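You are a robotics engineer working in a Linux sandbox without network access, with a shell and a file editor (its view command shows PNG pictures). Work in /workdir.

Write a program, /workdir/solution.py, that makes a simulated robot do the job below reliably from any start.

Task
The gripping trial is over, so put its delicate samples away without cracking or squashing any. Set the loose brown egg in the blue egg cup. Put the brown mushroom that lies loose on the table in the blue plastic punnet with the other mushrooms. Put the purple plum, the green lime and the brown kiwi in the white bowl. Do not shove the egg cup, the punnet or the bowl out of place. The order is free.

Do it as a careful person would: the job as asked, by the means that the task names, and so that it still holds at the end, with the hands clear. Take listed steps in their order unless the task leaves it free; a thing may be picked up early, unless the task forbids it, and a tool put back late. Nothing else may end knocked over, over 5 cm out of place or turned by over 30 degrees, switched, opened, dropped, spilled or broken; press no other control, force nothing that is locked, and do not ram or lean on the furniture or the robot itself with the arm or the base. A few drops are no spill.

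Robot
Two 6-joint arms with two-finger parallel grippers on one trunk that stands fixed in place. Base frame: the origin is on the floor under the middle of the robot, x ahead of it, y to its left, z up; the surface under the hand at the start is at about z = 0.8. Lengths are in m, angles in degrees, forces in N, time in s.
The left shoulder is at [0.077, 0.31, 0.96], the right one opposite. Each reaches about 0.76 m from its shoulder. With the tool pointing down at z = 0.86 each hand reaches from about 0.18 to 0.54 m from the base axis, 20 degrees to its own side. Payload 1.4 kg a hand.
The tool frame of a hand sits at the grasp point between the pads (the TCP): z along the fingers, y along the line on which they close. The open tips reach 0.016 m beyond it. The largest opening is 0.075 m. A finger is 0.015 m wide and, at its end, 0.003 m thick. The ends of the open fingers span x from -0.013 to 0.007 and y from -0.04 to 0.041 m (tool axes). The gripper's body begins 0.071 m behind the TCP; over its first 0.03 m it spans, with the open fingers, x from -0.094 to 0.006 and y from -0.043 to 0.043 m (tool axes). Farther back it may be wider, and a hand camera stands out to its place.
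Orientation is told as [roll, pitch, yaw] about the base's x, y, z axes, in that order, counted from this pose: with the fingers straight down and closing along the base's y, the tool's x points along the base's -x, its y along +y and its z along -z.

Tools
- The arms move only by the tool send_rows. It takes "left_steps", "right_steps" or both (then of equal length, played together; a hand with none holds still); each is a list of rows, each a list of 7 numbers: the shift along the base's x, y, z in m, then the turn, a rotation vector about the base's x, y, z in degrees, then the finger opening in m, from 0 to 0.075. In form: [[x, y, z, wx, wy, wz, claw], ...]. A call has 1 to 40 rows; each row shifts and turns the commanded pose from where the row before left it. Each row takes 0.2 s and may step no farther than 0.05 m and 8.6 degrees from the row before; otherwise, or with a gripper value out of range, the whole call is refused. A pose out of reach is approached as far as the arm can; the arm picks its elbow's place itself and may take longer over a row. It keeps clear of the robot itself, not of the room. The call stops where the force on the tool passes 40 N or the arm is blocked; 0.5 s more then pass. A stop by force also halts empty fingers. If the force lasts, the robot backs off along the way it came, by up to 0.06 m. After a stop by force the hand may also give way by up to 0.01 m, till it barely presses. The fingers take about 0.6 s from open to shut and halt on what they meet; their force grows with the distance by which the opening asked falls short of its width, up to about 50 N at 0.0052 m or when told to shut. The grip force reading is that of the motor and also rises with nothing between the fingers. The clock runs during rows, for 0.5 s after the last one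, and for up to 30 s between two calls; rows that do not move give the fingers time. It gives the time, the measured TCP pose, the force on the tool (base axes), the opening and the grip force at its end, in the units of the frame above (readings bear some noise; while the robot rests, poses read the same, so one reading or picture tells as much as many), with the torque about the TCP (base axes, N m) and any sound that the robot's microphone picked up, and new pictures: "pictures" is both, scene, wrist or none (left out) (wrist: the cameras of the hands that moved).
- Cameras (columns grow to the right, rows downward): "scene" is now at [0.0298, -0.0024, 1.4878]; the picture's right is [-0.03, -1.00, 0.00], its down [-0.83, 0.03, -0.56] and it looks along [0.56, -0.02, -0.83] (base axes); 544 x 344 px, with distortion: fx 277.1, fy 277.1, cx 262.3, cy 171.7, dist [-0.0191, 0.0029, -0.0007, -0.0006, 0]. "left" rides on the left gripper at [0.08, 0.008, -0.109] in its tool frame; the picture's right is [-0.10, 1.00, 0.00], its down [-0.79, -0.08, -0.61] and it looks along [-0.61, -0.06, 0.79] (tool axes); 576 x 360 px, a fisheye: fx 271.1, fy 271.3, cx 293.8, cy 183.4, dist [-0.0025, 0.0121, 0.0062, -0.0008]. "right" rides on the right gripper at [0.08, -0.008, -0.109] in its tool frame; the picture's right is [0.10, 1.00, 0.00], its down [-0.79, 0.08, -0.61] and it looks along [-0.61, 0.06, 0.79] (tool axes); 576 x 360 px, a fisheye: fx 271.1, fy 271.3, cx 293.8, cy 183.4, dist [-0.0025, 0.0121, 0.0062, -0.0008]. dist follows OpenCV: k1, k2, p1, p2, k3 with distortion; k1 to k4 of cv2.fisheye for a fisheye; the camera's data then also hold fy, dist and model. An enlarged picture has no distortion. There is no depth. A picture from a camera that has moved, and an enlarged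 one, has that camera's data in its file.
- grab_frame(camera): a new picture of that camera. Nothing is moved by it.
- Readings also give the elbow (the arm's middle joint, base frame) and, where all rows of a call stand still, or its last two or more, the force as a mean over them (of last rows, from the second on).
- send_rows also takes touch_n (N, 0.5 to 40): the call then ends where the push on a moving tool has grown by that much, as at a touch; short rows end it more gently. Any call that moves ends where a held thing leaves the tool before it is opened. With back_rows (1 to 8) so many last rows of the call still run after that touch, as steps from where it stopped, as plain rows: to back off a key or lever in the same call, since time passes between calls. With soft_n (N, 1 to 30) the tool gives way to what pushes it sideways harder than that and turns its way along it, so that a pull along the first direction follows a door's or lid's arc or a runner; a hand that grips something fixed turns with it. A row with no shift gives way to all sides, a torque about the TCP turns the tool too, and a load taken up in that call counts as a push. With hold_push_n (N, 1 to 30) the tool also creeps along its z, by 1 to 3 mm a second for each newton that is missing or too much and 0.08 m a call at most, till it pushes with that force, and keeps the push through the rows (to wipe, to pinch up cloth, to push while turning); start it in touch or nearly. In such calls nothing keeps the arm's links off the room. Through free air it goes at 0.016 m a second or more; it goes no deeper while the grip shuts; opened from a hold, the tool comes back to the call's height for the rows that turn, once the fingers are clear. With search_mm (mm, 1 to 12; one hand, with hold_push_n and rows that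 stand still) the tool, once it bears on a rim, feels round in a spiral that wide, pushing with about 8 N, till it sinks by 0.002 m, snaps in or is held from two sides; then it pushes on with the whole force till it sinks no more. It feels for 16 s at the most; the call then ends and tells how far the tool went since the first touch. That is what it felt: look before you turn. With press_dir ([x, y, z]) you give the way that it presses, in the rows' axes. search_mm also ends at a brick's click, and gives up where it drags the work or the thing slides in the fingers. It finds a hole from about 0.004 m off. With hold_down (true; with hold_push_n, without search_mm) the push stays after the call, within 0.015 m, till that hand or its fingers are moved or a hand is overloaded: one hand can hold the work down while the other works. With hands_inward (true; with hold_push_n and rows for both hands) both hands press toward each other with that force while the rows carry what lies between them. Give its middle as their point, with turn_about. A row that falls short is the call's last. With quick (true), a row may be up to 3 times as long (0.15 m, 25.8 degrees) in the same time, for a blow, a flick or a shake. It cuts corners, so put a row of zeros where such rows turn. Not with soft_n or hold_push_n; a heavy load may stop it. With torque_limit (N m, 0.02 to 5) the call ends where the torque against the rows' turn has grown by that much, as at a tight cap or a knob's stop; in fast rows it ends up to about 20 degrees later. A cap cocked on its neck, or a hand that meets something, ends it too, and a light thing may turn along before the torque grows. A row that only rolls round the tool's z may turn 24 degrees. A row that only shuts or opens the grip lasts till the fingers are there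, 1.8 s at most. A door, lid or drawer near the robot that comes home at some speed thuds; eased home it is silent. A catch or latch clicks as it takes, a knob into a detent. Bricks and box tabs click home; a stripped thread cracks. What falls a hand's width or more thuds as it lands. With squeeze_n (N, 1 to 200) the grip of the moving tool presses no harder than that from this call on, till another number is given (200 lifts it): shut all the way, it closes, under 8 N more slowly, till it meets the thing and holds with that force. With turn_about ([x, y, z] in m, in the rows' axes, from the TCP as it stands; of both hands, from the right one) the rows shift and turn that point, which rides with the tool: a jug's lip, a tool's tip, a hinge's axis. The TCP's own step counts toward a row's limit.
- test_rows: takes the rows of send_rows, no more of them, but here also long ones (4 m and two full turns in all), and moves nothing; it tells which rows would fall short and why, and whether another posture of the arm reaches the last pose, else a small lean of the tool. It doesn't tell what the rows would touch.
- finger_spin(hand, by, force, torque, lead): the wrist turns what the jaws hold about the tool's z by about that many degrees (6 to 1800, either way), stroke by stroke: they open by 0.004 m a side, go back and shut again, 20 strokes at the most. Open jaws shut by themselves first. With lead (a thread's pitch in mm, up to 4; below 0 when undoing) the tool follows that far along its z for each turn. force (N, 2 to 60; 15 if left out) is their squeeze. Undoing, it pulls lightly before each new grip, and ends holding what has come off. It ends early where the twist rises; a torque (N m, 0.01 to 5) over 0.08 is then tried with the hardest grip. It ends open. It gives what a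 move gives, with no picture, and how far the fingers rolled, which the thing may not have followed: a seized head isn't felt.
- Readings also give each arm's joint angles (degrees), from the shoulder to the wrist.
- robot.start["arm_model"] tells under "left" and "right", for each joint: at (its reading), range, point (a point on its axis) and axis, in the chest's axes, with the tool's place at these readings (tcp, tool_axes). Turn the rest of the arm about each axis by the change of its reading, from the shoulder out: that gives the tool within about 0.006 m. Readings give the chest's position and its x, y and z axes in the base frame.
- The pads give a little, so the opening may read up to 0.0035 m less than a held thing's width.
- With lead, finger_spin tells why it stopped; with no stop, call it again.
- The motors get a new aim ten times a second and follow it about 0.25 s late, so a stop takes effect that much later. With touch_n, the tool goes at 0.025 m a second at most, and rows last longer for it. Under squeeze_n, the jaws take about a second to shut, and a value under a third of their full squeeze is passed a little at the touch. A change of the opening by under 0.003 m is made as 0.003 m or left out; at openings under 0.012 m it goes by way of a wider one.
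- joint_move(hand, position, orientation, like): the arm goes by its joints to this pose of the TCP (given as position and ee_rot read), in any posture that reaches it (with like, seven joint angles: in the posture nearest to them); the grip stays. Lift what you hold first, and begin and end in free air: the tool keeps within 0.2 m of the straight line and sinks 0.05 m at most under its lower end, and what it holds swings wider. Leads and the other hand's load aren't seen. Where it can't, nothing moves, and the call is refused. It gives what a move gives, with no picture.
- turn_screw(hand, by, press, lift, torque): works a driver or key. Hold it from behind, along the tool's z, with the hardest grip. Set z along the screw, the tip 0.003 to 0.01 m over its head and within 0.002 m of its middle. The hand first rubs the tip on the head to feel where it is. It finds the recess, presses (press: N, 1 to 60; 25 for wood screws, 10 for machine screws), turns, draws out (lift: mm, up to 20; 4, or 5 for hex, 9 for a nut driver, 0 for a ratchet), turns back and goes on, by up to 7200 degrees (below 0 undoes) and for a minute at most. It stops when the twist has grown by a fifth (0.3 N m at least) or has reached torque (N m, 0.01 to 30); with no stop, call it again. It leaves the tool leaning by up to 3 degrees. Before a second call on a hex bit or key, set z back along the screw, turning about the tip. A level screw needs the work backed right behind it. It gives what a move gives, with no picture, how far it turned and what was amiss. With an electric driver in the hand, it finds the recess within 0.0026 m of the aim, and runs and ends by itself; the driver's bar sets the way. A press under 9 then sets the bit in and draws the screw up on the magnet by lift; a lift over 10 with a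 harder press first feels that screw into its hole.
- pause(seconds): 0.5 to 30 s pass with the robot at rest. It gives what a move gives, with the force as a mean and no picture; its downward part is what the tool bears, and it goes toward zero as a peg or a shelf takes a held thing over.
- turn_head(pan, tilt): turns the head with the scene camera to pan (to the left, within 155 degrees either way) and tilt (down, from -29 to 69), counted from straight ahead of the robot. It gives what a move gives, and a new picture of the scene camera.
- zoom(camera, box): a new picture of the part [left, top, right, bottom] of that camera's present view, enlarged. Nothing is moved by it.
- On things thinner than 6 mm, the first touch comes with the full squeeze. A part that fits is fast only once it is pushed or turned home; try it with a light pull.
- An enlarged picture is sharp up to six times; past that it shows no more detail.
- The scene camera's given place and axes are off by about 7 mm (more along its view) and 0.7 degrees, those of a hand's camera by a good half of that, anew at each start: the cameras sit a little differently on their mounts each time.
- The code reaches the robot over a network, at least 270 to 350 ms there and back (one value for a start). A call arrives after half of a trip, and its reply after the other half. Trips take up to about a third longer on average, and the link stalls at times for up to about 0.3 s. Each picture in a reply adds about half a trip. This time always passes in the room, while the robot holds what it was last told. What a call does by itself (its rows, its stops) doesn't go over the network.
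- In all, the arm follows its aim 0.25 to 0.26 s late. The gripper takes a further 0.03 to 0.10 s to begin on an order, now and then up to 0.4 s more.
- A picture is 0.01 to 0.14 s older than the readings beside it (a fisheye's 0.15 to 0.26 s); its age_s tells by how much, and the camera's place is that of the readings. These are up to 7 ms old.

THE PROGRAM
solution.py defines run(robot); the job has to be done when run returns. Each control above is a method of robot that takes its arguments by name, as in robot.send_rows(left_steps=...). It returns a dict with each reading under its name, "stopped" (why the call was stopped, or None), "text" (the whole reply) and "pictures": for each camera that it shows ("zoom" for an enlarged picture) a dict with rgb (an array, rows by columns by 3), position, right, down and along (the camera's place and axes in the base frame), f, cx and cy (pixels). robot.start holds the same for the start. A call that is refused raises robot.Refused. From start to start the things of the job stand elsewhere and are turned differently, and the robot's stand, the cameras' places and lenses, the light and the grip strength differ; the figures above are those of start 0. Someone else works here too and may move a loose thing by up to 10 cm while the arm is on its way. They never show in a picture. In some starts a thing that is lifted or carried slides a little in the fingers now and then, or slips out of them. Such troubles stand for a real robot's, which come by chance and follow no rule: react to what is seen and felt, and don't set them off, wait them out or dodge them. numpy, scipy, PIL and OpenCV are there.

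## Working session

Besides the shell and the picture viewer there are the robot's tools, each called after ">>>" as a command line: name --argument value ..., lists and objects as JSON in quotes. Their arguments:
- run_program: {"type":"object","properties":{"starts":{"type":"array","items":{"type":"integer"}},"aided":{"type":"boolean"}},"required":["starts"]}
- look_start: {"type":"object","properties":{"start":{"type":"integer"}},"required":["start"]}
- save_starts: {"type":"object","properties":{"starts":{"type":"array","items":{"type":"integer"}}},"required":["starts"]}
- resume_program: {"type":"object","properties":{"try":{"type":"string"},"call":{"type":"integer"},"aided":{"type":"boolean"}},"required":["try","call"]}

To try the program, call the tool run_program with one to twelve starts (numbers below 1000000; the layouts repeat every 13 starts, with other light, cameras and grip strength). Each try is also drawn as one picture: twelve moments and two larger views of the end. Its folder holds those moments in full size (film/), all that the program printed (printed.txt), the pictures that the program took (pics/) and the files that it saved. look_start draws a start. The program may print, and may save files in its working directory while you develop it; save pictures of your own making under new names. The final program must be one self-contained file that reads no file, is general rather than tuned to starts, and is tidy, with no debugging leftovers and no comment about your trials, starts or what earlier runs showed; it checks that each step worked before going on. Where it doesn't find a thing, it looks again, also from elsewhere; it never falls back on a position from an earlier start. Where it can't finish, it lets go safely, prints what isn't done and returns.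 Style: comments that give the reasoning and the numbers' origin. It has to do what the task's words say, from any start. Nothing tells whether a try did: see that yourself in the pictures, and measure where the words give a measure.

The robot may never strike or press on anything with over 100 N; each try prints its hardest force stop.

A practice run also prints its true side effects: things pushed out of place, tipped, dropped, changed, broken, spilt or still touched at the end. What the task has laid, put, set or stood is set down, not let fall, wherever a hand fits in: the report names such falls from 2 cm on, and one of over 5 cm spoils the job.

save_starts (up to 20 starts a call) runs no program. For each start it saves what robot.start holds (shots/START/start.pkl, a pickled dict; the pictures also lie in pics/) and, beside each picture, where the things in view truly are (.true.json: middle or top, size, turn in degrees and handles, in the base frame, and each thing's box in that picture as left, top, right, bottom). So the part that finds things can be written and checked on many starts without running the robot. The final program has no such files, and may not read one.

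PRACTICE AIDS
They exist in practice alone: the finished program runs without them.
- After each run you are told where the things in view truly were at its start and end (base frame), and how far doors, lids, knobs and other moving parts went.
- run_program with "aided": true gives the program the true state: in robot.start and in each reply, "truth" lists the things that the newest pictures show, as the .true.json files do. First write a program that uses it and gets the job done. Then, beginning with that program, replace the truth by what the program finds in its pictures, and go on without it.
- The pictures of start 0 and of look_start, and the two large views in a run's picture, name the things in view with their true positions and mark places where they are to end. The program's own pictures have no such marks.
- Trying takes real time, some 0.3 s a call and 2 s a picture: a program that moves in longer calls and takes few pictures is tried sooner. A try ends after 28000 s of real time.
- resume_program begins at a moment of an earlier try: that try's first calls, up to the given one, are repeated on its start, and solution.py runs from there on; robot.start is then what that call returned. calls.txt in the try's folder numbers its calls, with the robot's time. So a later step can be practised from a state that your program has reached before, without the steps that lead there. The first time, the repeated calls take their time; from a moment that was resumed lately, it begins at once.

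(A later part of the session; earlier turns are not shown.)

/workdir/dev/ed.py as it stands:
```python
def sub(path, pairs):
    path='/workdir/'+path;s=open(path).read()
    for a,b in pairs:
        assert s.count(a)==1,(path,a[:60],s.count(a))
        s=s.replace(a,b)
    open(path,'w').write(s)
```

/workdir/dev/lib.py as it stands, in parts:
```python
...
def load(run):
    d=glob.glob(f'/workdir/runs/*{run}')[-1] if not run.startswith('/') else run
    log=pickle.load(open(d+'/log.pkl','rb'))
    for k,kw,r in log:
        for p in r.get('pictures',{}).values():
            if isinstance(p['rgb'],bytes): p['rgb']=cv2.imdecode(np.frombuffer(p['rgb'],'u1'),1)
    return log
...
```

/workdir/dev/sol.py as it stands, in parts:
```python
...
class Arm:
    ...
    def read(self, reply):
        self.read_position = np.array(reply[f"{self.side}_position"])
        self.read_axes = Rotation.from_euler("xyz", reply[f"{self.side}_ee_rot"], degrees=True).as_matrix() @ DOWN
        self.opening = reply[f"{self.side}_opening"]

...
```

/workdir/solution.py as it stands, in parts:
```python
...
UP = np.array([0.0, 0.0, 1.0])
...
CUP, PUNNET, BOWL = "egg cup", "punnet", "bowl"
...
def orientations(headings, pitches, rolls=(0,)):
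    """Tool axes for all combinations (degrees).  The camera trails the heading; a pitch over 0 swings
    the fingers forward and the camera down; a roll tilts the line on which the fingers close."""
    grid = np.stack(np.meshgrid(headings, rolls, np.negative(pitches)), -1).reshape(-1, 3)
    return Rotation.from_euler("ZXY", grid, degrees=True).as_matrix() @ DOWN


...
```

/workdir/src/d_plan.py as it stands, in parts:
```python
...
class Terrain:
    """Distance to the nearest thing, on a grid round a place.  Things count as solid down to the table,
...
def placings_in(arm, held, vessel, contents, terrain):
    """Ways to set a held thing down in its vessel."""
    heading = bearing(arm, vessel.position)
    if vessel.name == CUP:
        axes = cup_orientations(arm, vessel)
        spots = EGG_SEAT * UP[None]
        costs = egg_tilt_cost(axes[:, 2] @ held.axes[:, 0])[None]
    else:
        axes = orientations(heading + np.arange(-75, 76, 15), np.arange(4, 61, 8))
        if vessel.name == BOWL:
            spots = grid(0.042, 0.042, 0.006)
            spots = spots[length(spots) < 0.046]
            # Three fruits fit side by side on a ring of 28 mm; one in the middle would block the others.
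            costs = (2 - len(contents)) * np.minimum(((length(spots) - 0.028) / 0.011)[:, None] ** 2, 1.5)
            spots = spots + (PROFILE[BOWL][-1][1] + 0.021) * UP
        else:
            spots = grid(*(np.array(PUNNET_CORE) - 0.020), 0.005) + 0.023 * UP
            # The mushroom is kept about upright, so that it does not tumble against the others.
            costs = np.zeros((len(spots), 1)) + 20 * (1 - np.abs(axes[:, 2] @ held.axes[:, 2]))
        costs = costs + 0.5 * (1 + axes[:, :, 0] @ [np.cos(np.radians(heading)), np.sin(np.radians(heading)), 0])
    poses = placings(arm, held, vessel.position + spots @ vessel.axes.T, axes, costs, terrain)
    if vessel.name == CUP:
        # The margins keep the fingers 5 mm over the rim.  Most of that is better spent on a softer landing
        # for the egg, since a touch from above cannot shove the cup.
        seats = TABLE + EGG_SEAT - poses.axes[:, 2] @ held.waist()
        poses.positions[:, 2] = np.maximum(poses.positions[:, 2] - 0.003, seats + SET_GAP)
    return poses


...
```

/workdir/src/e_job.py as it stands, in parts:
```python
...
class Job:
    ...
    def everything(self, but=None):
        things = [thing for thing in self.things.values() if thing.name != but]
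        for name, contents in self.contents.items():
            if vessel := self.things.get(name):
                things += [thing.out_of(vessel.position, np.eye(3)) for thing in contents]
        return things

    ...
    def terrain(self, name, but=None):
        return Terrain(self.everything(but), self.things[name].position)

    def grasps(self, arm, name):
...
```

```bash
cd /workdir; cat src/c_arm.py; cat dev/plan.py; cat dev/dr.py
```

```text
# ---------------------------------------------------------------------------------------------------
# Moving
# ---------------------------------------------------------------------------------------------------

ROW_TIME = 0.2
FAST, CARRY, SLOW = 0.20, 0.11, 0.05   # top speeds in m/s: empty, loaded, and close to things
TURN_RATE = 190                        # degrees that count as one metre; keeps FAST rows under 8.6 degrees
PLAY = np.array([0.2, 0.75, 0.5, 0.35, 0.35, 0.3])   # degrees by which each joint stops short of its aim, as measured
LEAST_BEND = 24   # degrees, costing 12 mm of reach: at a straighter elbow, friction can read as a force over 40 N
SQUEEZE = 6.0                          # N: holds the kiwi's weight several times over, and soft food dents at 7
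TILT_DOUBT = 0.07                      # radians by which the hand may be turned unnoticed, about the TCP


class Kinematics:
    """Closed-form joints of an arm: a turn, three parallel hinges, a sideways hinge and a roll."""

    def __init__(self, model, chest):
        point, axis = np.array(model["point"]) + chest, np.array(model["axis"])
        wrist = point[6] + axis[6] * ((point[5] - point[6]) @ axis[6])
        self.base = np.array([*point[0, :2], point[1, 2]])
        self.offset = length(point[1, :2] - point[0, :2])
        self.upper, self.fore = length(point[3] - point[1]), length(point[4] - point[3])
        self.neck = length(wrist - point[4])
        self.tool = np.array(model["tool_axes"]) @ (np.array(model["tcp"]) + chest - wrist)
        # The elbow's reading where the arm is stretched.
        self.kink = model["at"][3] - np.degrees(np.arccos(unit(point[3] - point[1]) @ unit(point[4] - point[3])))
        # The turn is kept to the front.
        low, high = np.array(model["range"], float).T
        self.low = np.array([-100, low[1], self.kink + LEAST_BEND, low[4], low[5] - 90, low[6]])
        self.high = np.array([100, high[1], high[3], high[4], high[5] - 90, high[6]])

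    def joints(self, position, axes, drawn_in=False):
        """Angles in degrees; `drawn_in` takes too far a pose towards the shoulder, at its own height."""
        wrist = position - axes @ self.tool - self.base
        swing = np.arctan2(wrist[..., 1], wrist[..., 0])
        out = np.stack([np.cos(swing), np.sin(swing), 0 * swing], -1)
        x, z = axes[..., 0], axes[..., 2]
        side = np.arcsin(np.clip((z * np.cross(UP, out)).sum(-1), -1, 1))
        lean = np.arctan2((z * out).sum(-1), z[..., 2]) % (2 * np.pi)
        far = length(wrist[..., :2]) - self.offset - self.neck * np.sin(lean)
        high = wrist[..., 2] - self.neck * np.cos(lean)
        if drawn_in:
            span = abs(self.upper + self.fore * np.exp(1j * np.radians(self.low[2] - self.kink)))
            far = np.minimum(far, np.sqrt(np.maximum(span ** 2 - high ** 2, 0)))
        cosine = (far ** 2 + high ** 2 - self.upper ** 2 - self.fore ** 2) / (2 * self.upper * self.fore)
        bend = np.arccos(np.clip(cosine, -1, 1))
        shoulder = np.arctan2(far, high) - np.arctan2(self.fore * np.sin(bend), self.upper + self.fore * np.cos(bend))
        unrolled = np.cos(lean)[..., None] * out - np.sin(lean)[..., None] * UP
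        roll = np.arctan2((x * np.cross(z, unrolled)).sum(-1), (x * unrolled).sum(-1))
        elbow = bend + np.radians(self.kink)
        return np.degrees(np.stack([swing, shoulder, elbow, lean - shoulder - elbow, side, roll], -1))

    def nearest(self, position, axes):
        """Joints for poses that may be out of reach.  Where the wrist cannot bend down that far, the fingers
        lean forward about the TCP; the robot itself would break off the call there."""
        for _ in range(8):
            joints = self.joints(position, axes, drawn_in=True)
            swing, excess = np.radians(joints[..., :1]), np.maximum(joints[..., 3:4] + 1.5 - self.high[3], 0)
            hinge = np.sin(swing) * [1, 0, 0] - np.cos(swing) * [0, 1, 0]
            axes = Rotation.from_rotvec(0.5 * excess * hinge, degrees=True).as_matrix() @ axes
        return joints

    def poses(self, joints):
        swing, shoulder, elbow, pitch, side, roll = np.radians(joints).T[..., None]
        out = np.hstack([np.cos(swing), np.sin(swing), 0 * swing])

        def leaning(angle):
            return np.sin(angle) * out + np.cos(angle) * UP

        lean = shoulder + elbow + pitch
        wrist = (self.base + self.offset * out + self.upper * leaning(shoulder)
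                 + self.fore * leaning(shoulder + elbow - np.radians(self.kink)) + self.neck * leaning(lean))
        z, unrolled = np.cos(side) * leaning(lean) + np.sin(side) * np.cross(UP, out), leaning(lean + np.pi / 2)
        x = np.cos(roll) * unrolled + np.sin(roll) * np.cross(z, unrolled)
        axes = np.stack([x, np.cross(z, x), z], -1)
        return wrist + axes @ self.tool, axes


class Arm:
    """One arm.  `position` and `axes` are where the tool is believed to be: the readings, corrected by
    the `shift` and `twist` that its camera has last found."""

    def __init__(self, robot, side, wood):
        self.robot, self.side, self.sign = robot, side, 1 if side == "left" else -1
        self.kinematics = Kinematics(robot.start["arm_model"][side], np.array(robot.start["chest position"]))
        self.shift, self.twist, self.mount = np.zeros(3), np.eye(3), np.zeros(3)
        self.located_at = None   # the reading at which shift and twist were found
        self.lead = np.zeros(6)  # degrees by which the joints' aims are ahead of their readings
        self.claw = OPEN
        self.held = None         # the Thing between the fingers, in the tool frame
        self.taken = None        # how it lay on the table, and the reading (position, axes) at which it was taken
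        self.broken = set()      # names of things that were heard to break
        self.parked = False
        self.read(robot.start)
        picture = Picture(robot.start["pictures"][side], wood, self, ANY_CAMERA)
        self.mount, self.wood = camera_mount(picture, self), picture.wood

    def read(self, reply):
        self.read_position = np.array(reply[f"{self.side}_position"])
        self.read_axes = Rotation.from_euler("xyz", reply[f"{self.side}_ee_rot"], degrees=True).as_matrix() @ DOWN
        self.opening = reply[f"{self.side}_opening"]

    @property
    def position(self):
        return self.read_position + self.shift

    @property
    def axes(self):
        return self.twist @ self.read_axes

    def joints(self, position, axes):
        return self.kinematics.joints(position - self.shift, self.twist.T @ axes)

    def nearest(self, position, axes):
        return self.kinematics.nearest(position - self.shift, self.twist.T @ axes)

    def slack(self, position, axes):
        """Degrees that the tightest joint has left at these poses."""
        joints = self.joints(position, axes)
        return np.minimum(joints - self.kinematics.low, self.kinematics.high - joints).min(-1)

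    def doubt(self):
        """Spread of the believed pose.  It grows on the way from where the camera last found the hand, up to
        the scene camera's error plus the arm's (12 mm), and the task's 2 to 6 degrees."""
        share = 1.0
        if self.located_at is not None:
            position, axes = self.located_at
            way = length(self.read_position - position) + length(turn_between(axes, self.read_axes)) / TURN_RATE
            share = min(0.7, 0.2 + way)
        return share * np.array([0.012, 0.012, 0.008, 0.06, 0.06, 0.06])

    def shape(self):
        """Points of the hand and of what it holds, in the tool frame."""
        hand = hand_shape(self.opening)
        return np.vstack([hand, self.held.points(SPARSE)]) if self.held else hand

    def view(self, positions, axes, points):
        """For each position, the share of the points that the camera sees past the fingers and their load."""
        rays = unit((points - positions[:, None]) @ axes - LENS)
        shape = self.shape()
        # The shape's points lie about 4 degrees apart, and the picture reaches 38 degrees from its middle.
        hidden = (rays @ unit(shape[shape[:, 2] > -0.07] - LENS).T).max(-1) > np.cos(np.radians(2.5))
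        return (~hidden & (rays @ LOOK > np.cos(np.radians(35)))).mean(1)

    def send(self, rows, **options):
        # A row may step 0.05 m and 8.6 degrees, and a call may have 40 rows.
        parts = 1 + np.maximum(length(rows[:, :3]) / 0.049, length(rows[:, 3:]) / 8.5).astype(int)
        rows = np.repeat(rows / parts[:, None], parts, 0)
        for first in range(0, len(rows), 40):
            steps = [[*map(float, row), float(self.claw)] for row in rows[first:first + 40]]
            self.parked = False
            reply = self.robot.send_rows(**{f"{self.side}_steps": steps}, **options)
            self.read(reply)
            if self.taken and "crash" in reply.get("heard", ""):
                self.broken.add(self.taken[0].name)
            if stop := reply["stopped"] or "":
                self.lead = np.zeros(6)   # a stop puts the aim on the reading
            if "force" in stop:   # in case it was friction that the arm felt
                self.kinematics.low[2] = min(self.kinematics.low[2] + 5, self.kinematics.kink + LEAST_BEND + 15)
            # Every sample is over 35 mm thick, so fingers that are closer than 25 mm have lost it.
            if self.held and (self.opening < 0.025 or "left the tool" in stop):
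                name, self.held = self.held.name, None
                raise Setback(f"the {name} slipped out of the fingers")
            if stop:
                raise Setback(f"the {self.side} arm {stop}")

    def follow(self, positions, axes, speed):
        """Go along a finely sampled path from the present pose, easing in and out.

        Through friction each joint trails its aim, so the aim leads by that play, on the side to which the
        joint is moving.  Left alone, a change of direction would cost the tool up to 15 mm.
        """
        way = np.maximum(length(np.diff(positions, axis=0)), length(turn_between(axes[:-1], axes[1:])) / TURN_RATE)
        way = np.concatenate([[0], np.cumsum(way + 1e-9)])
        t = np.linspace(0, 1, 2 + int(1.5 * way[-1] / (speed * ROW_TIME)))   # the easing peaks at 1.5 times the mean
        picks = np.interp(t * t * (3 - 2 * t) * way[-1], way, np.arange(len(way))).round().astype(int)
        joints, leads = self.nearest(positions[picks], axes[picks]), [self.lead]
        joints[0] = self.joints(self.position, self.axes)
        for step in np.diff(joints, axis=0):
            leads.append(np.clip(leads[-1] + 6 * step, -PLAY, PLAY))
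        positions, axes = self.kinematics.poses(joints + leads)
        self.lead = leads[-1]
        self.send(np.hstack([np.diff(positions, axis=0), turn_between(axes[:-1], axes[1:])]))
        # What a joint falls short is partly chance, and partly more lead than was reckoned with.
        self.lead = self.lead + np.clip(0.4 * (joints[-1] - self.joints(self.position, self.axes)), -PLAY, PLAY)

    def line(self, position, axes=None, speed=SLOW, early=1):
        """Go straight to a pose; with `early` > 1, make the turn and the level part of the way first."""
        t = np.linspace(0, 1, 400)[:, None]
        ahead = 1 - (1 - t) ** early
        turning = turn_between(self.axes, self.axes if axes is None else axes)
        self.follow(self.position + np.hstack([ahead, ahead, t]) * (position - self.position),
                    Rotation.from_rotvec(ahead * turning, degrees=True).as_matrix() @ self.axes, speed)

    def descend(self, position, axes, within):
        """Come down on a pose, and make up for what the joints leave of the way.

        If that brings the hand no lower, it has landed: more would only make the soft wrist give way sideways.
        """
        self.line(position, axes, early=8)
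        for _ in range(3):
            excess = self.position - position
            if length(excess) < within:
                return
            self.line(position)
            if excess[2] > 0.002 and (self.position - position)[2] > 0.75 * excess[2]:
                break
        if length((self.position - position) / [0.008, 0.008, 0.012]) > 1:
            raise Setback(f"the {self.side} hand does not get to its place")

    def height_over(self, level, axes):
        """The TCP's height at which all of the hand and its load stays above a level."""
        shape = self.shape()
        return level - (axes[..., 2, :] @ shape.T - TILT_DOUBT * length(shape)).min(-1)

    def rise(self, level, speed=CARRY):
        """Go straight up over a level.  After pressing on something, the first try only takes the push off."""
        for _ in range(3):
            missing = self.height_over(level, self.axes) - self.position[2]
            if missing < 0.008:
                return
            self.line(self.position + missing * UP, speed=SLOW if self.held else speed)

    def travel(self, position, axes, level):
        """Go to a far pose by the joints, so that it stays in reach, and pass over all that is below the level."""
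        self.rise(level)
        start, goal = self.joints(self.position, self.axes), self.nearest(position, axes)
        positions, turned = self.kinematics.poses(np.linspace(start, goal, 800))
        positions, turned = positions + self.shift, self.twist @ turned
        lift = np.maximum(self.height_over(level, turned) - positions[:, 2], 0)
        positions[:, 2] += np.maximum(lift - np.linspace(lift[0], lift[-1], len(lift)), 0)
        self.follow(positions, turned, CARRY if self.held else FAST)

    def park(self, level):
        """Swing out to the side, where the arm hides nothing of the table from the head."""
        if not self.parked:
            axes = self.twist @ orientations([55 * self.sign], [12])[0]
            self.travel(self.shift + [0.26, 0.62 * self.sign, 0.98], axes, level)
            self.parked = True

    def fingers(self, claw):
        self.claw = claw
        self.send(np.zeros((1, 6)), squeeze_n=SQUEEZE)
from lib import *
class R0:
    def __init__(s,k): s.start=pickle.load(open(f'/workdir/shots/{k}/start.pkl','rb'))
    def turn_head(s,**k): return s.start
def hpr(R):
    e = Rotation.from_matrix(R @ DOWN.T).as_euler('ZXY', degrees=True); return np.array([e[0], -e[2], e[1]]).round(0).astype(int)
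def truth(k):
    W={}
    for j in (k%13,k%13+13,k%13+26):
      for t in json.load(open(f'/workdir/shots/{j}/pics/000_scene.true.json'))['things']:
        if t['name'] in NM and NM[t['name']] not in W:
            T=list(true_things([t]).values())[0];n=T.name;h=d=0
            if n==EGG: h,d=t['yaw']-90,t['tilt']-90
            elif 'corners' in t:
                c=np.array(t['corners']);e=max(c[1]-c[0],c[2]-c[1],key=np.linalg.norm);h=np.degrees(np.arctan2(e[1],e[0]));d=90*(n==PLUM)
            T.axes=Rotation.from_euler('ZY',[h,d],degrees=True).as_matrix();W[n]=T
    return W
FILL=[Thing(FILLING,np.array([x,y,19])/1000) for x,y in((-22,63),(20,35),(-25,-61),(5,-25),(42,-30))]
def job_of(k):
    job=Job(R0(k));job.things=truth(k);job.contents={PUNNET:list(FILL),BOWL:[],CUP:[]};return job
if __name__=='__main__':
  for k in range(13):
    job=job_of(k);s=f'{k}'
    for name in HOME:
        if name not in job.things or HOME[name] not in job.things: s+=f' {name}?';continue
        t0=time.process_time();c=[job.cost_with(a,name) for a in job.arms];dt=time.process_time()-t0;arm=job.arms[np.argmin(c)];s+=f' | {name[:4]} {arm.side[0]}{min(c):.0f}'
        if not np.isfinite(min(c)): s+=f' g{min(job.grasps(a,name).least() for a in job.arms):.0f}';continue
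        P,A=job.grasps(arm,name).best('');held=job.things.pop(name).into(P,A)
        if job.placings(arm,held).least()>60: s+=" REGRASP";continue
        P2,A2=job.placings(arm,held).best("");t=held.out_of(P2,A2).into(job.things[HOME[name]].position,np.eye(3));job.contents[HOME[name]].append(t)
        s+=f' z{held.waist()[2]*1000:.0f} {hpr(A) if name==EGG else hpr(A)[1]}>{hpr(A2) if name==EGG else hpr(A2)[1]} {t.waist()[2]*1000:.0f}'
    print(s,f'{dt:.1f}s')
  a=job.arms[0]
  for x,h,p in((.42,0,20),(.52,-55,35)): print(a.slack(np.array([x,.28,1.0]),orientations([h],[p])[0]))
  print(a.slack(np.array([.26,.62,.98]),orientations([55],[12])[0]))
import glob,re,pickle,sys,numpy as np
from collections import defaultdict
NM={"egg":'egg',"brown mushroom":'mushroom',"plum":'plum',"lime":'lime',"kiwi":'kiwi'}
D=defaultdict(list);Z=defaultdict(list)
for d in sorted(glob.glob('/workdir/runs/*')):
    if not sys.argv[1]<=d.split('/')[-1][:3]<=sys.argv[2]: continue
    try: log=pickle.load(open(d+'/log.pkl','rb'));txt=open(d+'/notes.txt').read()
    except: continue
    took={int(a):b for a,b in re.findall(r'#(\d+) TOOK (\w+)',txt)}
    def z(n,name):
        return next((t['centre'][2] for t in log[n][2].get('truth') or [] if NM.get(t['name'])==name),None)
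    for n,where in re.findall(r'#(\d+) t=\d+ ARRIVED (bowl|punnet|egg cup|None)',txt):
        n=int(n);name=took[max(t for t in took if t<n)]
        a=z(n+1,name);b=z(n+3,name)
        if a and b: D[name if where!='None' else 'table'].append(round((a-b)*1000))
    for name,h in re.findall(r'TOOK (\w+) opening [\d.]+ held \[(.*?)\]',txt): Z[name].append(np.array(h.split(),float))
for k,v in D.items(): print(k,'drop',sorted(v),'held x,z',np.mean(Z[k],0)[[0,2]].round(1) if k in Z else '')
```

```bash
cd /workdir/dev; python dr.py 019 019; python dr.py 024 024; ls ../runs | tail -40 | tr '\n' ' '; cat n.sh; cat build.py; cat ../src/a_base.py
```

```text
kiwi drop [5, 9, 9, 9, 11, 12, 14, 16, 19, 22, 28, 34] held x,z [-5.  -1.3]
lime drop [6, 6, 7, 9, 10, 12, 13, 15, 17, 22, 28, 33] held x,z [-5.8 -3.7]
plum drop [4, 8, 11, 13, 18, 21, 21, 26, 27, 27, 32, 33] held x,z [-6.7 -2.8]
mushroom drop [5, 8, 9, 10, 11, 12, 15, 17, 18, 19, 22] held x,z [-5.3 -3. ]
egg drop [7, 10, 10, 10, 11, 11, 14, 15, 15, 15, 16, 20] held x,z [-1.1  1.9]
kiwi drop [7, 8, 9, 9, 10, 10, 11, 14, 15, 16, 16, 31] held x,z [-4.9 -0.9]
lime drop [5, 6, 6, 6, 10, 10, 15, 17, 17, 17, 18, 19] held x,z [-4.6 -0.7]
plum drop [9, 10, 11, 13, 13, 15, 18, 20, 21, 26, 27, 34] held x,z [-5.8 -0.5]
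mushroom drop [4, 8, 9, 10, 10, 11, 11, 11, 12, 15, 16, 18] held x,z [-5.7 -3. ]
egg drop [8, 8, 10, 11, 11, 12, 12, 13, 13, 14, 18, 19] held x,z [-2.1  2.5]
table drop [6] held x,z 
019_start77 020_start1 020_start23 020_start27 020_start63 020_start72 020_start73 020_start78 020_start79 020_start80 020_start81 020_start82 020_start83 021_start1 022_start1 023_start1 024_start84 024_start85 024_start86 024_start87 024_start88 024_start89 024_start90 024_start91 024_start92 024_start93 024_start94 024_start95 025_start100 025_start101 025_start102 025_start103 025_start104 025_start105 025_start106 025_start107 025_start96 025_start97 025_start98 025_start99 #!/bin/bash
# usage: n.sh RUN [grep pattern]
grep -v "  fit " /workdir/runs/*$1/notes.txt | sed 's/  */ /g; s/ cpu[0-9.]*//; s/\[ /[/g; s/ \]/]/g' | grep -E "${2:-.}" | cut -c1-${3:-210}
import glob,sys
src=''.join(open(f).read() for f in sorted(glob.glob('/workdir/src/[a-y]_*.py')))
if sys.argv[1:]!=['clean']: src+=open('/workdir/dev/tail.py').read()
open('/workdir/solution.py','w').write(src);compile(src,'s','exec')
"""Put the egg in its cup, the loose mushroom in the punnet and the three fruits in the bowl.

The scene camera finds everything by colour, and known shapes are fitted to the outlines.  Grasps and
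set-down poses are chosen on a height map of the table.  The hand camera measures each thing and each
vessel again from close by, because the scene camera is only good to about a centimetre and things may
be moved.  The arms cannot feel forces as small as those that shove a bowl, so all is done by sight.
"""
from dataclasses import dataclass, field, replace

import cv2
import numpy as np
from scipy import ndimage
from scipy.optimize import linear_sum_assignment
from scipy.spatial.transform import Rotation

TABLE = 0.8                       # height of the table top, from the task
UP = np.array([0.0, 0.0, 1.0])
DOWN = np.diag([-1.0, 1.0, -1.0])  # the tool's axes (columns) at roll = pitch = yaw = 0
OPEN = 0.075                      # the largest opening

EGG, MUSHROOM, PLUM, LIME, KIWI = "egg", "mushroom", "plum", "lime", "kiwi"
CUP, PUNNET, BOWL = "egg cup", "punnet", "bowl"
FILLING = "mushroom in the punnet"
VESSELS = (PUNNET, BOWL, CUP)
HOME = {KIWI: BOWL, LIME: BOWL, PLUM: BOWL, MUSHROOM: PUNNET, EGG: CUP}


def unit(v):
    v = np.asarray(v, float)
    return v / np.linalg.norm(v, axis=-1, keepdims=True)


def turn(vector):
    """Rotation matrix of a rotation vector in radians."""
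    return cv2.Rodrigues(np.asarray(vector, float))[0]


def turn_between(a, b):
    """Rotation vector in degrees that takes the axes a to the axes b."""
    return Rotation.from_matrix(b @ np.swapaxes(a, -1, -2)).as_rotvec(degrees=True)


def length(v):
    return np.linalg.norm(v, axis=-1)


def orientations(headings, pitches, rolls=(0,)):
    """Tool axes for all combinations (degrees).  The camera trails the heading; a pitch over 0 swings
    the fingers forward and the camera down; a roll tilts the line on which the fingers close."""
    grid = np.stack(np.meshgrid(headings, rolls, np.negative(pitches)), -1).reshape(-1, 3)
    return Rotation.from_euler("ZXY", grid, degrees=True).as_matrix() @ DOWN


# ---------------------------------------------------------------------------------------------------
# Shapes: clouds of surface points.  All sizes (m) are measured on the things themselves.
# ---------------------------------------------------------------------------------------------------

def ovoid(radii, step, power=2.0, taper=0.0):
    """A rounded body about its middle; power > 2 makes it barrel-like, taper thins its +x end."""
    count = int(4 * np.pi * np.mean(radii) ** 2 / step ** 2)
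    x = np.linspace(-1, 1, count)
    around = np.arange(count) * np.pi * (3 - np.sqrt(5))
    ring = np.sqrt(1 - x ** 2)
    p = np.stack([x, ring * np.cos(around), ring * np.sin(around)], 1)
    p /= ((np.abs(x) ** power + ring ** power) ** (1 / power))[:, None]
    p[:, 1:] *= 1 - taper * p[:, :1]
    return p * radii


def resample(line, step):
    """Points about `step` apart along a polyline, its corners included."""
    line = np.asarray(line, float)
    parts = [np.linspace(a, b, max(1, int(np.ceil(np.linalg.norm(b - a) / step))), endpoint=False)
             for a, b in zip(line, line[1:])]
    return np.vstack(parts + [line[-1:]])


def lathe(profile, step, core=(0.0, 0.0)):
    """A profile of (radius, height) swept round a point, or round a rectangle of half sides `core`."""
    rings = []
    for radius, height in resample(profile, step):
        around = np.linspace(0, 2 * np.pi, 4 * int(2 + 1.6 * radius / step) + 1) + 1e-6
        way = np.stack([np.cos(around), np.sin(around)], 1)
        ring = resample(radius * way + np.sign(way) * core, step)
        rings.append(np.column_stack([ring, np.full(len(ring), height)]))
    return np.vstack(rings)


def mushroom_shape(step):
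    stem = lathe([(0.0, -0.0238), (0.009, -0.0238), (0.009, -0.012)], step)
    return np.vstack([ovoid(RADII[MUSHROOM], step), stem])


# Half sizes along a thing's own x (its long axis), y and z.  A mushroom's origin is its cap's middle.
RADII = {EGG: (0.0286, 0.0211, 0.0211), MUSHROOM: (0.0230, 0.0230, 0.0138), PLUM: (0.0277, 0.0254, 0.0250),
         LIME: (0.0283, 0.0238, 0.0230), KIWI: (0.0325, 0.0260, 0.0225), FILLING: (0.019, 0.019, 0.017)}
PUNNET_CORE = (0.050, 0.075)
# Vessels as (radius, height) from the middle of the foot, up the outside to the rim and down the inside.
PROFILE = {
    CUP: [(0.0205, 0.0), (0.021, 0.003), (0.0105, 0.016), (0.0105, 0.025), (0.018, 0.029), (0.0228, 0.036),
          (0.025, 0.061), (0.0238, 0.062), (0.0225, 0.061), (0.0183, 0.048), (0.013, 0.038), (0.0, 0.031)],
    BOWL: [(0.033, 0.0), (0.033, 0.006), (0.047, 0.014), (0.060, 0.029), (0.070, 0.049), (0.0748, 0.066),
           (0.073, 0.068), (0.071, 0.066), (0.066, 0.049), (0.056, 0.031), (0.044, 0.018), (0.030, 0.011),
           (0.0, 0.011)],
    PUNNET: [(0.005, 0.0), (0.011, 0.046), (0.015, 0.046), (0.015, 0.050), (0.009, 0.050), (0.003, 0.003)],
}
RIM = {name: max(height for _, height in profile) for name, profile in PROFILE.items()}
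WAIST = -0.0045   # the egg's own x at which it is widest
EGG_SEAT = 0.064  # height of that waist in the cup, whichever end is down
SHAPES = {
    EGG: lambda step: ovoid(RADII[EGG], step, taper=0.17),
    MUSHROOM: mushroom_shape,
    PLUM: lambda step: ovoid(RADII[PLUM], step, power=2.4),
    LIME: lambda step: ovoid(RADII[LIME], step, power=2.6),
    KIWI: lambda step: ovoid(RADII[KIWI], step, power=2.9),
    FILLING: lambda step: ovoid(RADII[FILLING], step),
    CUP: lambda step: lathe(PROFILE[CUP], step),
    BOWL: lambda step: lathe(PROFILE[BOWL], step),
    PUNNET: lambda step: lathe(PROFILE[PUNNET], step, PUNNET_CORE),
}
DENSE = {name: shape(0.0015) for name, shape in SHAPES.items()}   # for the height map
SPARSE = {name: shape(0.007) for name, shape in SHAPES.items()}   # for clearances
# What is sure to show in a thing's own colour.  The mushroom's stem is white.  The walls under the rims
# mirror the wood, so that their colour may end anywhere between rim and foot.
COLOURED = {**{name: shape(0.0025) for name, shape in SHAPES.items()}, MUSHROOM: ovoid(RADII[MUSHROOM], 0.002),
            BOWL: lathe(PROFILE[BOWL][5:8], 0.004), PUNNET: lathe(PROFILE[PUNNET][2:4], 0.007, PUNNET_CORE)}
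WALLED = {name: np.vstack([COLOURED[name], SPARSE[name]]) for name in (BOWL, PUNNET)}
SILHOUETTE = {**COLOURED, **WALLED}
# Where a vessel's contents show: its mouth, and a dome over it.
MOUTH = {BOWL: lathe([(0.072, RIM[BOWL]), (0.050, RIM[BOWL] + 0.016)], 0.01),
         CUP: lathe([(0.025, RIM[CUP]), (0.020, RIM[CUP] + 0.030)], 0.01),
         PUNNET: lathe([(0.006, RIM[PUNNET])], 0.01, PUNNET_CORE)}
ROUGHNESS = {MUSHROOM: 0.001, PLUM: 0.0005, LIME: 0.0005, KIWI: 0.0005}   # against the shapes; others 0.2 mm


@dataclass
class Thing:
    name: str
    position: np.ndarray
    axes: np.ndarray = field(default_factory=lambda: np.eye(3))
    outlines: tuple = ()   # its sightings at this place, newest first

    def points(self, clouds):
        return self.position + clouds[self.name] @ self.axes.T

    def waist(self):
        """The middle of its widest part, where flat pads meet it."""
        return self.position + (self.name == EGG) * WAIST * self.axes[:, 0]

    def out_of(self, position, axes):
        """The thing in the base frame, if it is now given in a frame with this pose."""
        return Thing(self.name, position + axes @ self.position, axes @ self.axes)

    def into(self, position, axes):
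        """The thing in a frame with this pose."""
        return Thing(self.name, (self.position - position) @ axes, axes.T @ self.axes)


# A finger is a wedge.  Rows: z in the tool frame, x of its back edge, its thickness outwards.
FINGER = np.array([(0.0133, -0.0060, 0.0026), (0.0, -0.0173, 0.0045), (-0.020, -0.0300, 0.0094),
                   (-0.035, -0.0395, 0.0163), (-0.050, -0.075, 0.028), (-0.064, -0.098, 0.035)])
FINGER_FRONT = 0.007   # x of the straight edge, on the camera's side
FINGER_TIP = 0.016     # z of its rounded end
CAMERA = np.array([0.087, 0.0, -0.118])   # the middle of the hand camera's housing
LENS, LOOK = np.array([0.08, 0.0, -0.109]), unit([-0.61, 0.0, 0.79])   # its place and axis, from the task


def finger_edges(opening, side, step, rows=FINGER):
    """A finger's four long edges: front inner, front outer, back inner, back outer."""
    z, back, thick = resample(rows, step).T
    front, inner = np.full_like(z, FINGER_FRONT), np.full_like(z, opening / 2)
    return [np.stack([x, side * y, z], 1) for x in (front, back) for y in (inner, inner + thick)]


def hand_shape(opening):
    """Surface points of the hand in the tool frame: fingers, camera on its stalk, body and wrist."""
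    parts = []
    for side in (1, -1):
        edges = finger_edges(opening, side, 0.010, np.vstack([(FINGER_TIP, *FINGER[0, 1:]), FINGER[1:]]))
        parts += edges + [(edges[1] + edges[3]) / 2]
    for middle, radii, step in ((CAMERA, (0.019, 0.026, 0.019), 0.014),
                                ((-0.044, 0, -0.080), (0.058, 0.050, 0.016), 0.028),
                                ((-0.044, 0, -0.180), (0.060, 0.060, 0.060), 0.040)):
        parts.append(middle + ovoid(radii, step))
    parts.append(resample([(-0.01, 0, -0.118), (0.07, 0, -0.118)], 0.012))
    return np.vstack(parts)


class Setback(Exception):
    """A step did not work out; the job goes on from a fresh look at the table."""
```

```bash
cd /workdir/dev; cat > dr2.py <<'E'
import glob,re,pickle,sys,numpy as np
NM={"egg":'egg',"brown mushroom":'mushroom',"plum":'plum',"lime":'lime',"kiwi":'kiwi'}
rows=[]
for d in sorted(glob.glob('/workdir/runs/*')):
    r=d.split('/')[-1]
    if r[:3] not in sys.argv[1:]: continue
    try: log=pickle.load(open(d+'/log.pkl','rb'));txt=open(d+'/notes.txt').read()
    except: continue
    took={int(a):b for a,b in re.findall(r'#(\d+) TOOK (\w+)',txt)}
    def c(n,name):
        return next((np.array(t['centre']) for t in log[n][2].get('truth') or [] if NM.get(t['name'],t['name'])==name),None)
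    s=''
    for n,where in re.findall(r'#(\d+) t=\d+ ARRIVED (bowl)',txt):
        n=int(n);name=took[max(t for t in took if t<n)]
        a=c(n+1,name);b=c(n+3,name)
        if a is not None and b is not None: s+=f'  {name} {a[2]*1000-800:.0f}>{b[2]*1000-800:.0f} ({(a[2]-b[2])*1000:2.0f})'
    k=int(r.split('start')[1]);rows.append((k%13,r,s))
for r in sorted(rows): print(*r)
E
python dr2.py 019 024; cat ../runs/025_start101/printed.txt; ls ../runs/025_start101
```

```text
0 019_start13   kiwi 46>37 ( 9)  lime 50>44 ( 6)  plum 74>53 (21)
0 024_start91   kiwi 42>35 ( 7)  lime 54>48 ( 6)  plum 81>60 (21)
1 019_start27   kiwi 59>31 (28)  lime 73>64 ( 9)  plum 86>54 (32)
1 024_start92   kiwi 52>37 (15)  lime 63>45 (18)  plum 83>49 (34)
2 024_start93   kiwi 50>34 (16)  lime 68>49 (19)  plum 79>61 (18)
3 019_start68   kiwi 55>33 (22)  lime 61>54 ( 7)  plum 77>66 (11)
3 024_start94   kiwi 62>31 (31)  lime 71>66 ( 5)  plum 75>55 (20)
4 024_start95   kiwi 44>35 ( 9)  lime 58>52 ( 6)  plum 63>53 (10)
6 024_start84   kiwi 43>32 (11)  lime 69>59 (10)  plum 73>60 (13)
7 019_start72   kiwi 65>31 (34)  lime 78>50 (28)  plum 77>73 ( 4)
7 024_start85   kiwi 46>36 (10)  lime 62>45 (17)  plum 76>49 (27)
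8 019_start73   kiwi 45>36 ( 9)  lime 57>44 (13)  plum 69>51 (18)
8 024_start86   kiwi 44>34 (10)  lime 64>47 (17)  plum 64>55 ( 9)
9 019_start74   kiwi 50>31 (19)  lime 75>42 (33)  plum 68>60 ( 8)
9 024_start87   kiwi 44>36 ( 8)  lime 53>47 ( 6)  plum 65>54 (11)
10 019_start23   kiwi 47>36 (11)  lime 62>47 (15)  plum 85>59 (26)
10 019_start62   kiwi 50>36 (14)  lime 63>41 (22)  plum 81>48 (33)
10 019_start75   kiwi 53>37 (16)  lime 60>43 (17)  plum 76>49 (27)
10 024_start88   kiwi 51>35 (16)  lime 64>47 (17)  plum 75>49 (26)
11 019_start63   kiwi 40>35 ( 5)  lime 57>47 (10)  plum 65>52 (13)
11 019_start76   kiwi 43>34 ( 9)  lime 61>55 ( 6)  plum 75>48 (27)
11 024_start89   kiwi 43>34 ( 9)  lime 65>50 (15)  plum 65>50 (15)
12 019_start77   kiwi 45>33 (12)  lime 64>52 (12)  plum 73>52 (21)
12 024_start90   kiwi 48>34 (14)  lime 62>52 (10)  plum 73>60 (13)
the kiwi is in the bowl
the lime is in the bowl
the plum is in the bowl
the mushroom is in the punnet
the egg is in the egg cup
calls.txt
film
film.png
pics
printed.txt
solution.py
```

```bash
cd /workdir/dev; python - <<'E'
from ed import sub
sub('src/e_job.py',[
("""        return Terrain(self.everything(but), self.things[name].position)
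""","""        # Fruit in the bowl rolls aside where it is brushed, so it counts as 6 mm lower: the next lands more softly.
        rolling = [fruit.name for fruit in self.contents.get(BOWL, [])]
        return Terrain([replace(thing, position=thing.position - 0.006 * (thing.name in rolling) * UP)
                        for thing in self.everything(but)], self.things[name].position)
""")])
sub('src/d_plan.py',[
("""        axes = orientations(heading + np.arange(-75, 76, 15), np.arange(4, 61, 8))
""","""        # Among other fruit, a roll lets one finger stay high while the other goes into a gap.
        rolls = (-18, 0, 18) if vessel.name == BOWL and contents else (0,)
        axes = orientations(heading + np.arange(-75, 76, 15), np.arange(4, 61, 8), rolls)
"""),
])
E
python build.py; grep -n "def terrain" -A6 ../solution.py
```

```text
1468:    def terrain(self, name, but=None):
1469-        # Fruit in the bowl rolls aside where it is brushed, so it counts as 6 mm lower: the next lands more softly.
1470-        rolling = [fruit.name for fruit in self.contents.get(BOWL, [])]
1471-        return Terrain([replace(thing, position=thing.position - 0.006 * (thing.name in rolling) * UP)
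1472-                        for thing in self.everything(but)], self.things[name].position)
1473-
1474-    def grasps(self, arm, name):
```

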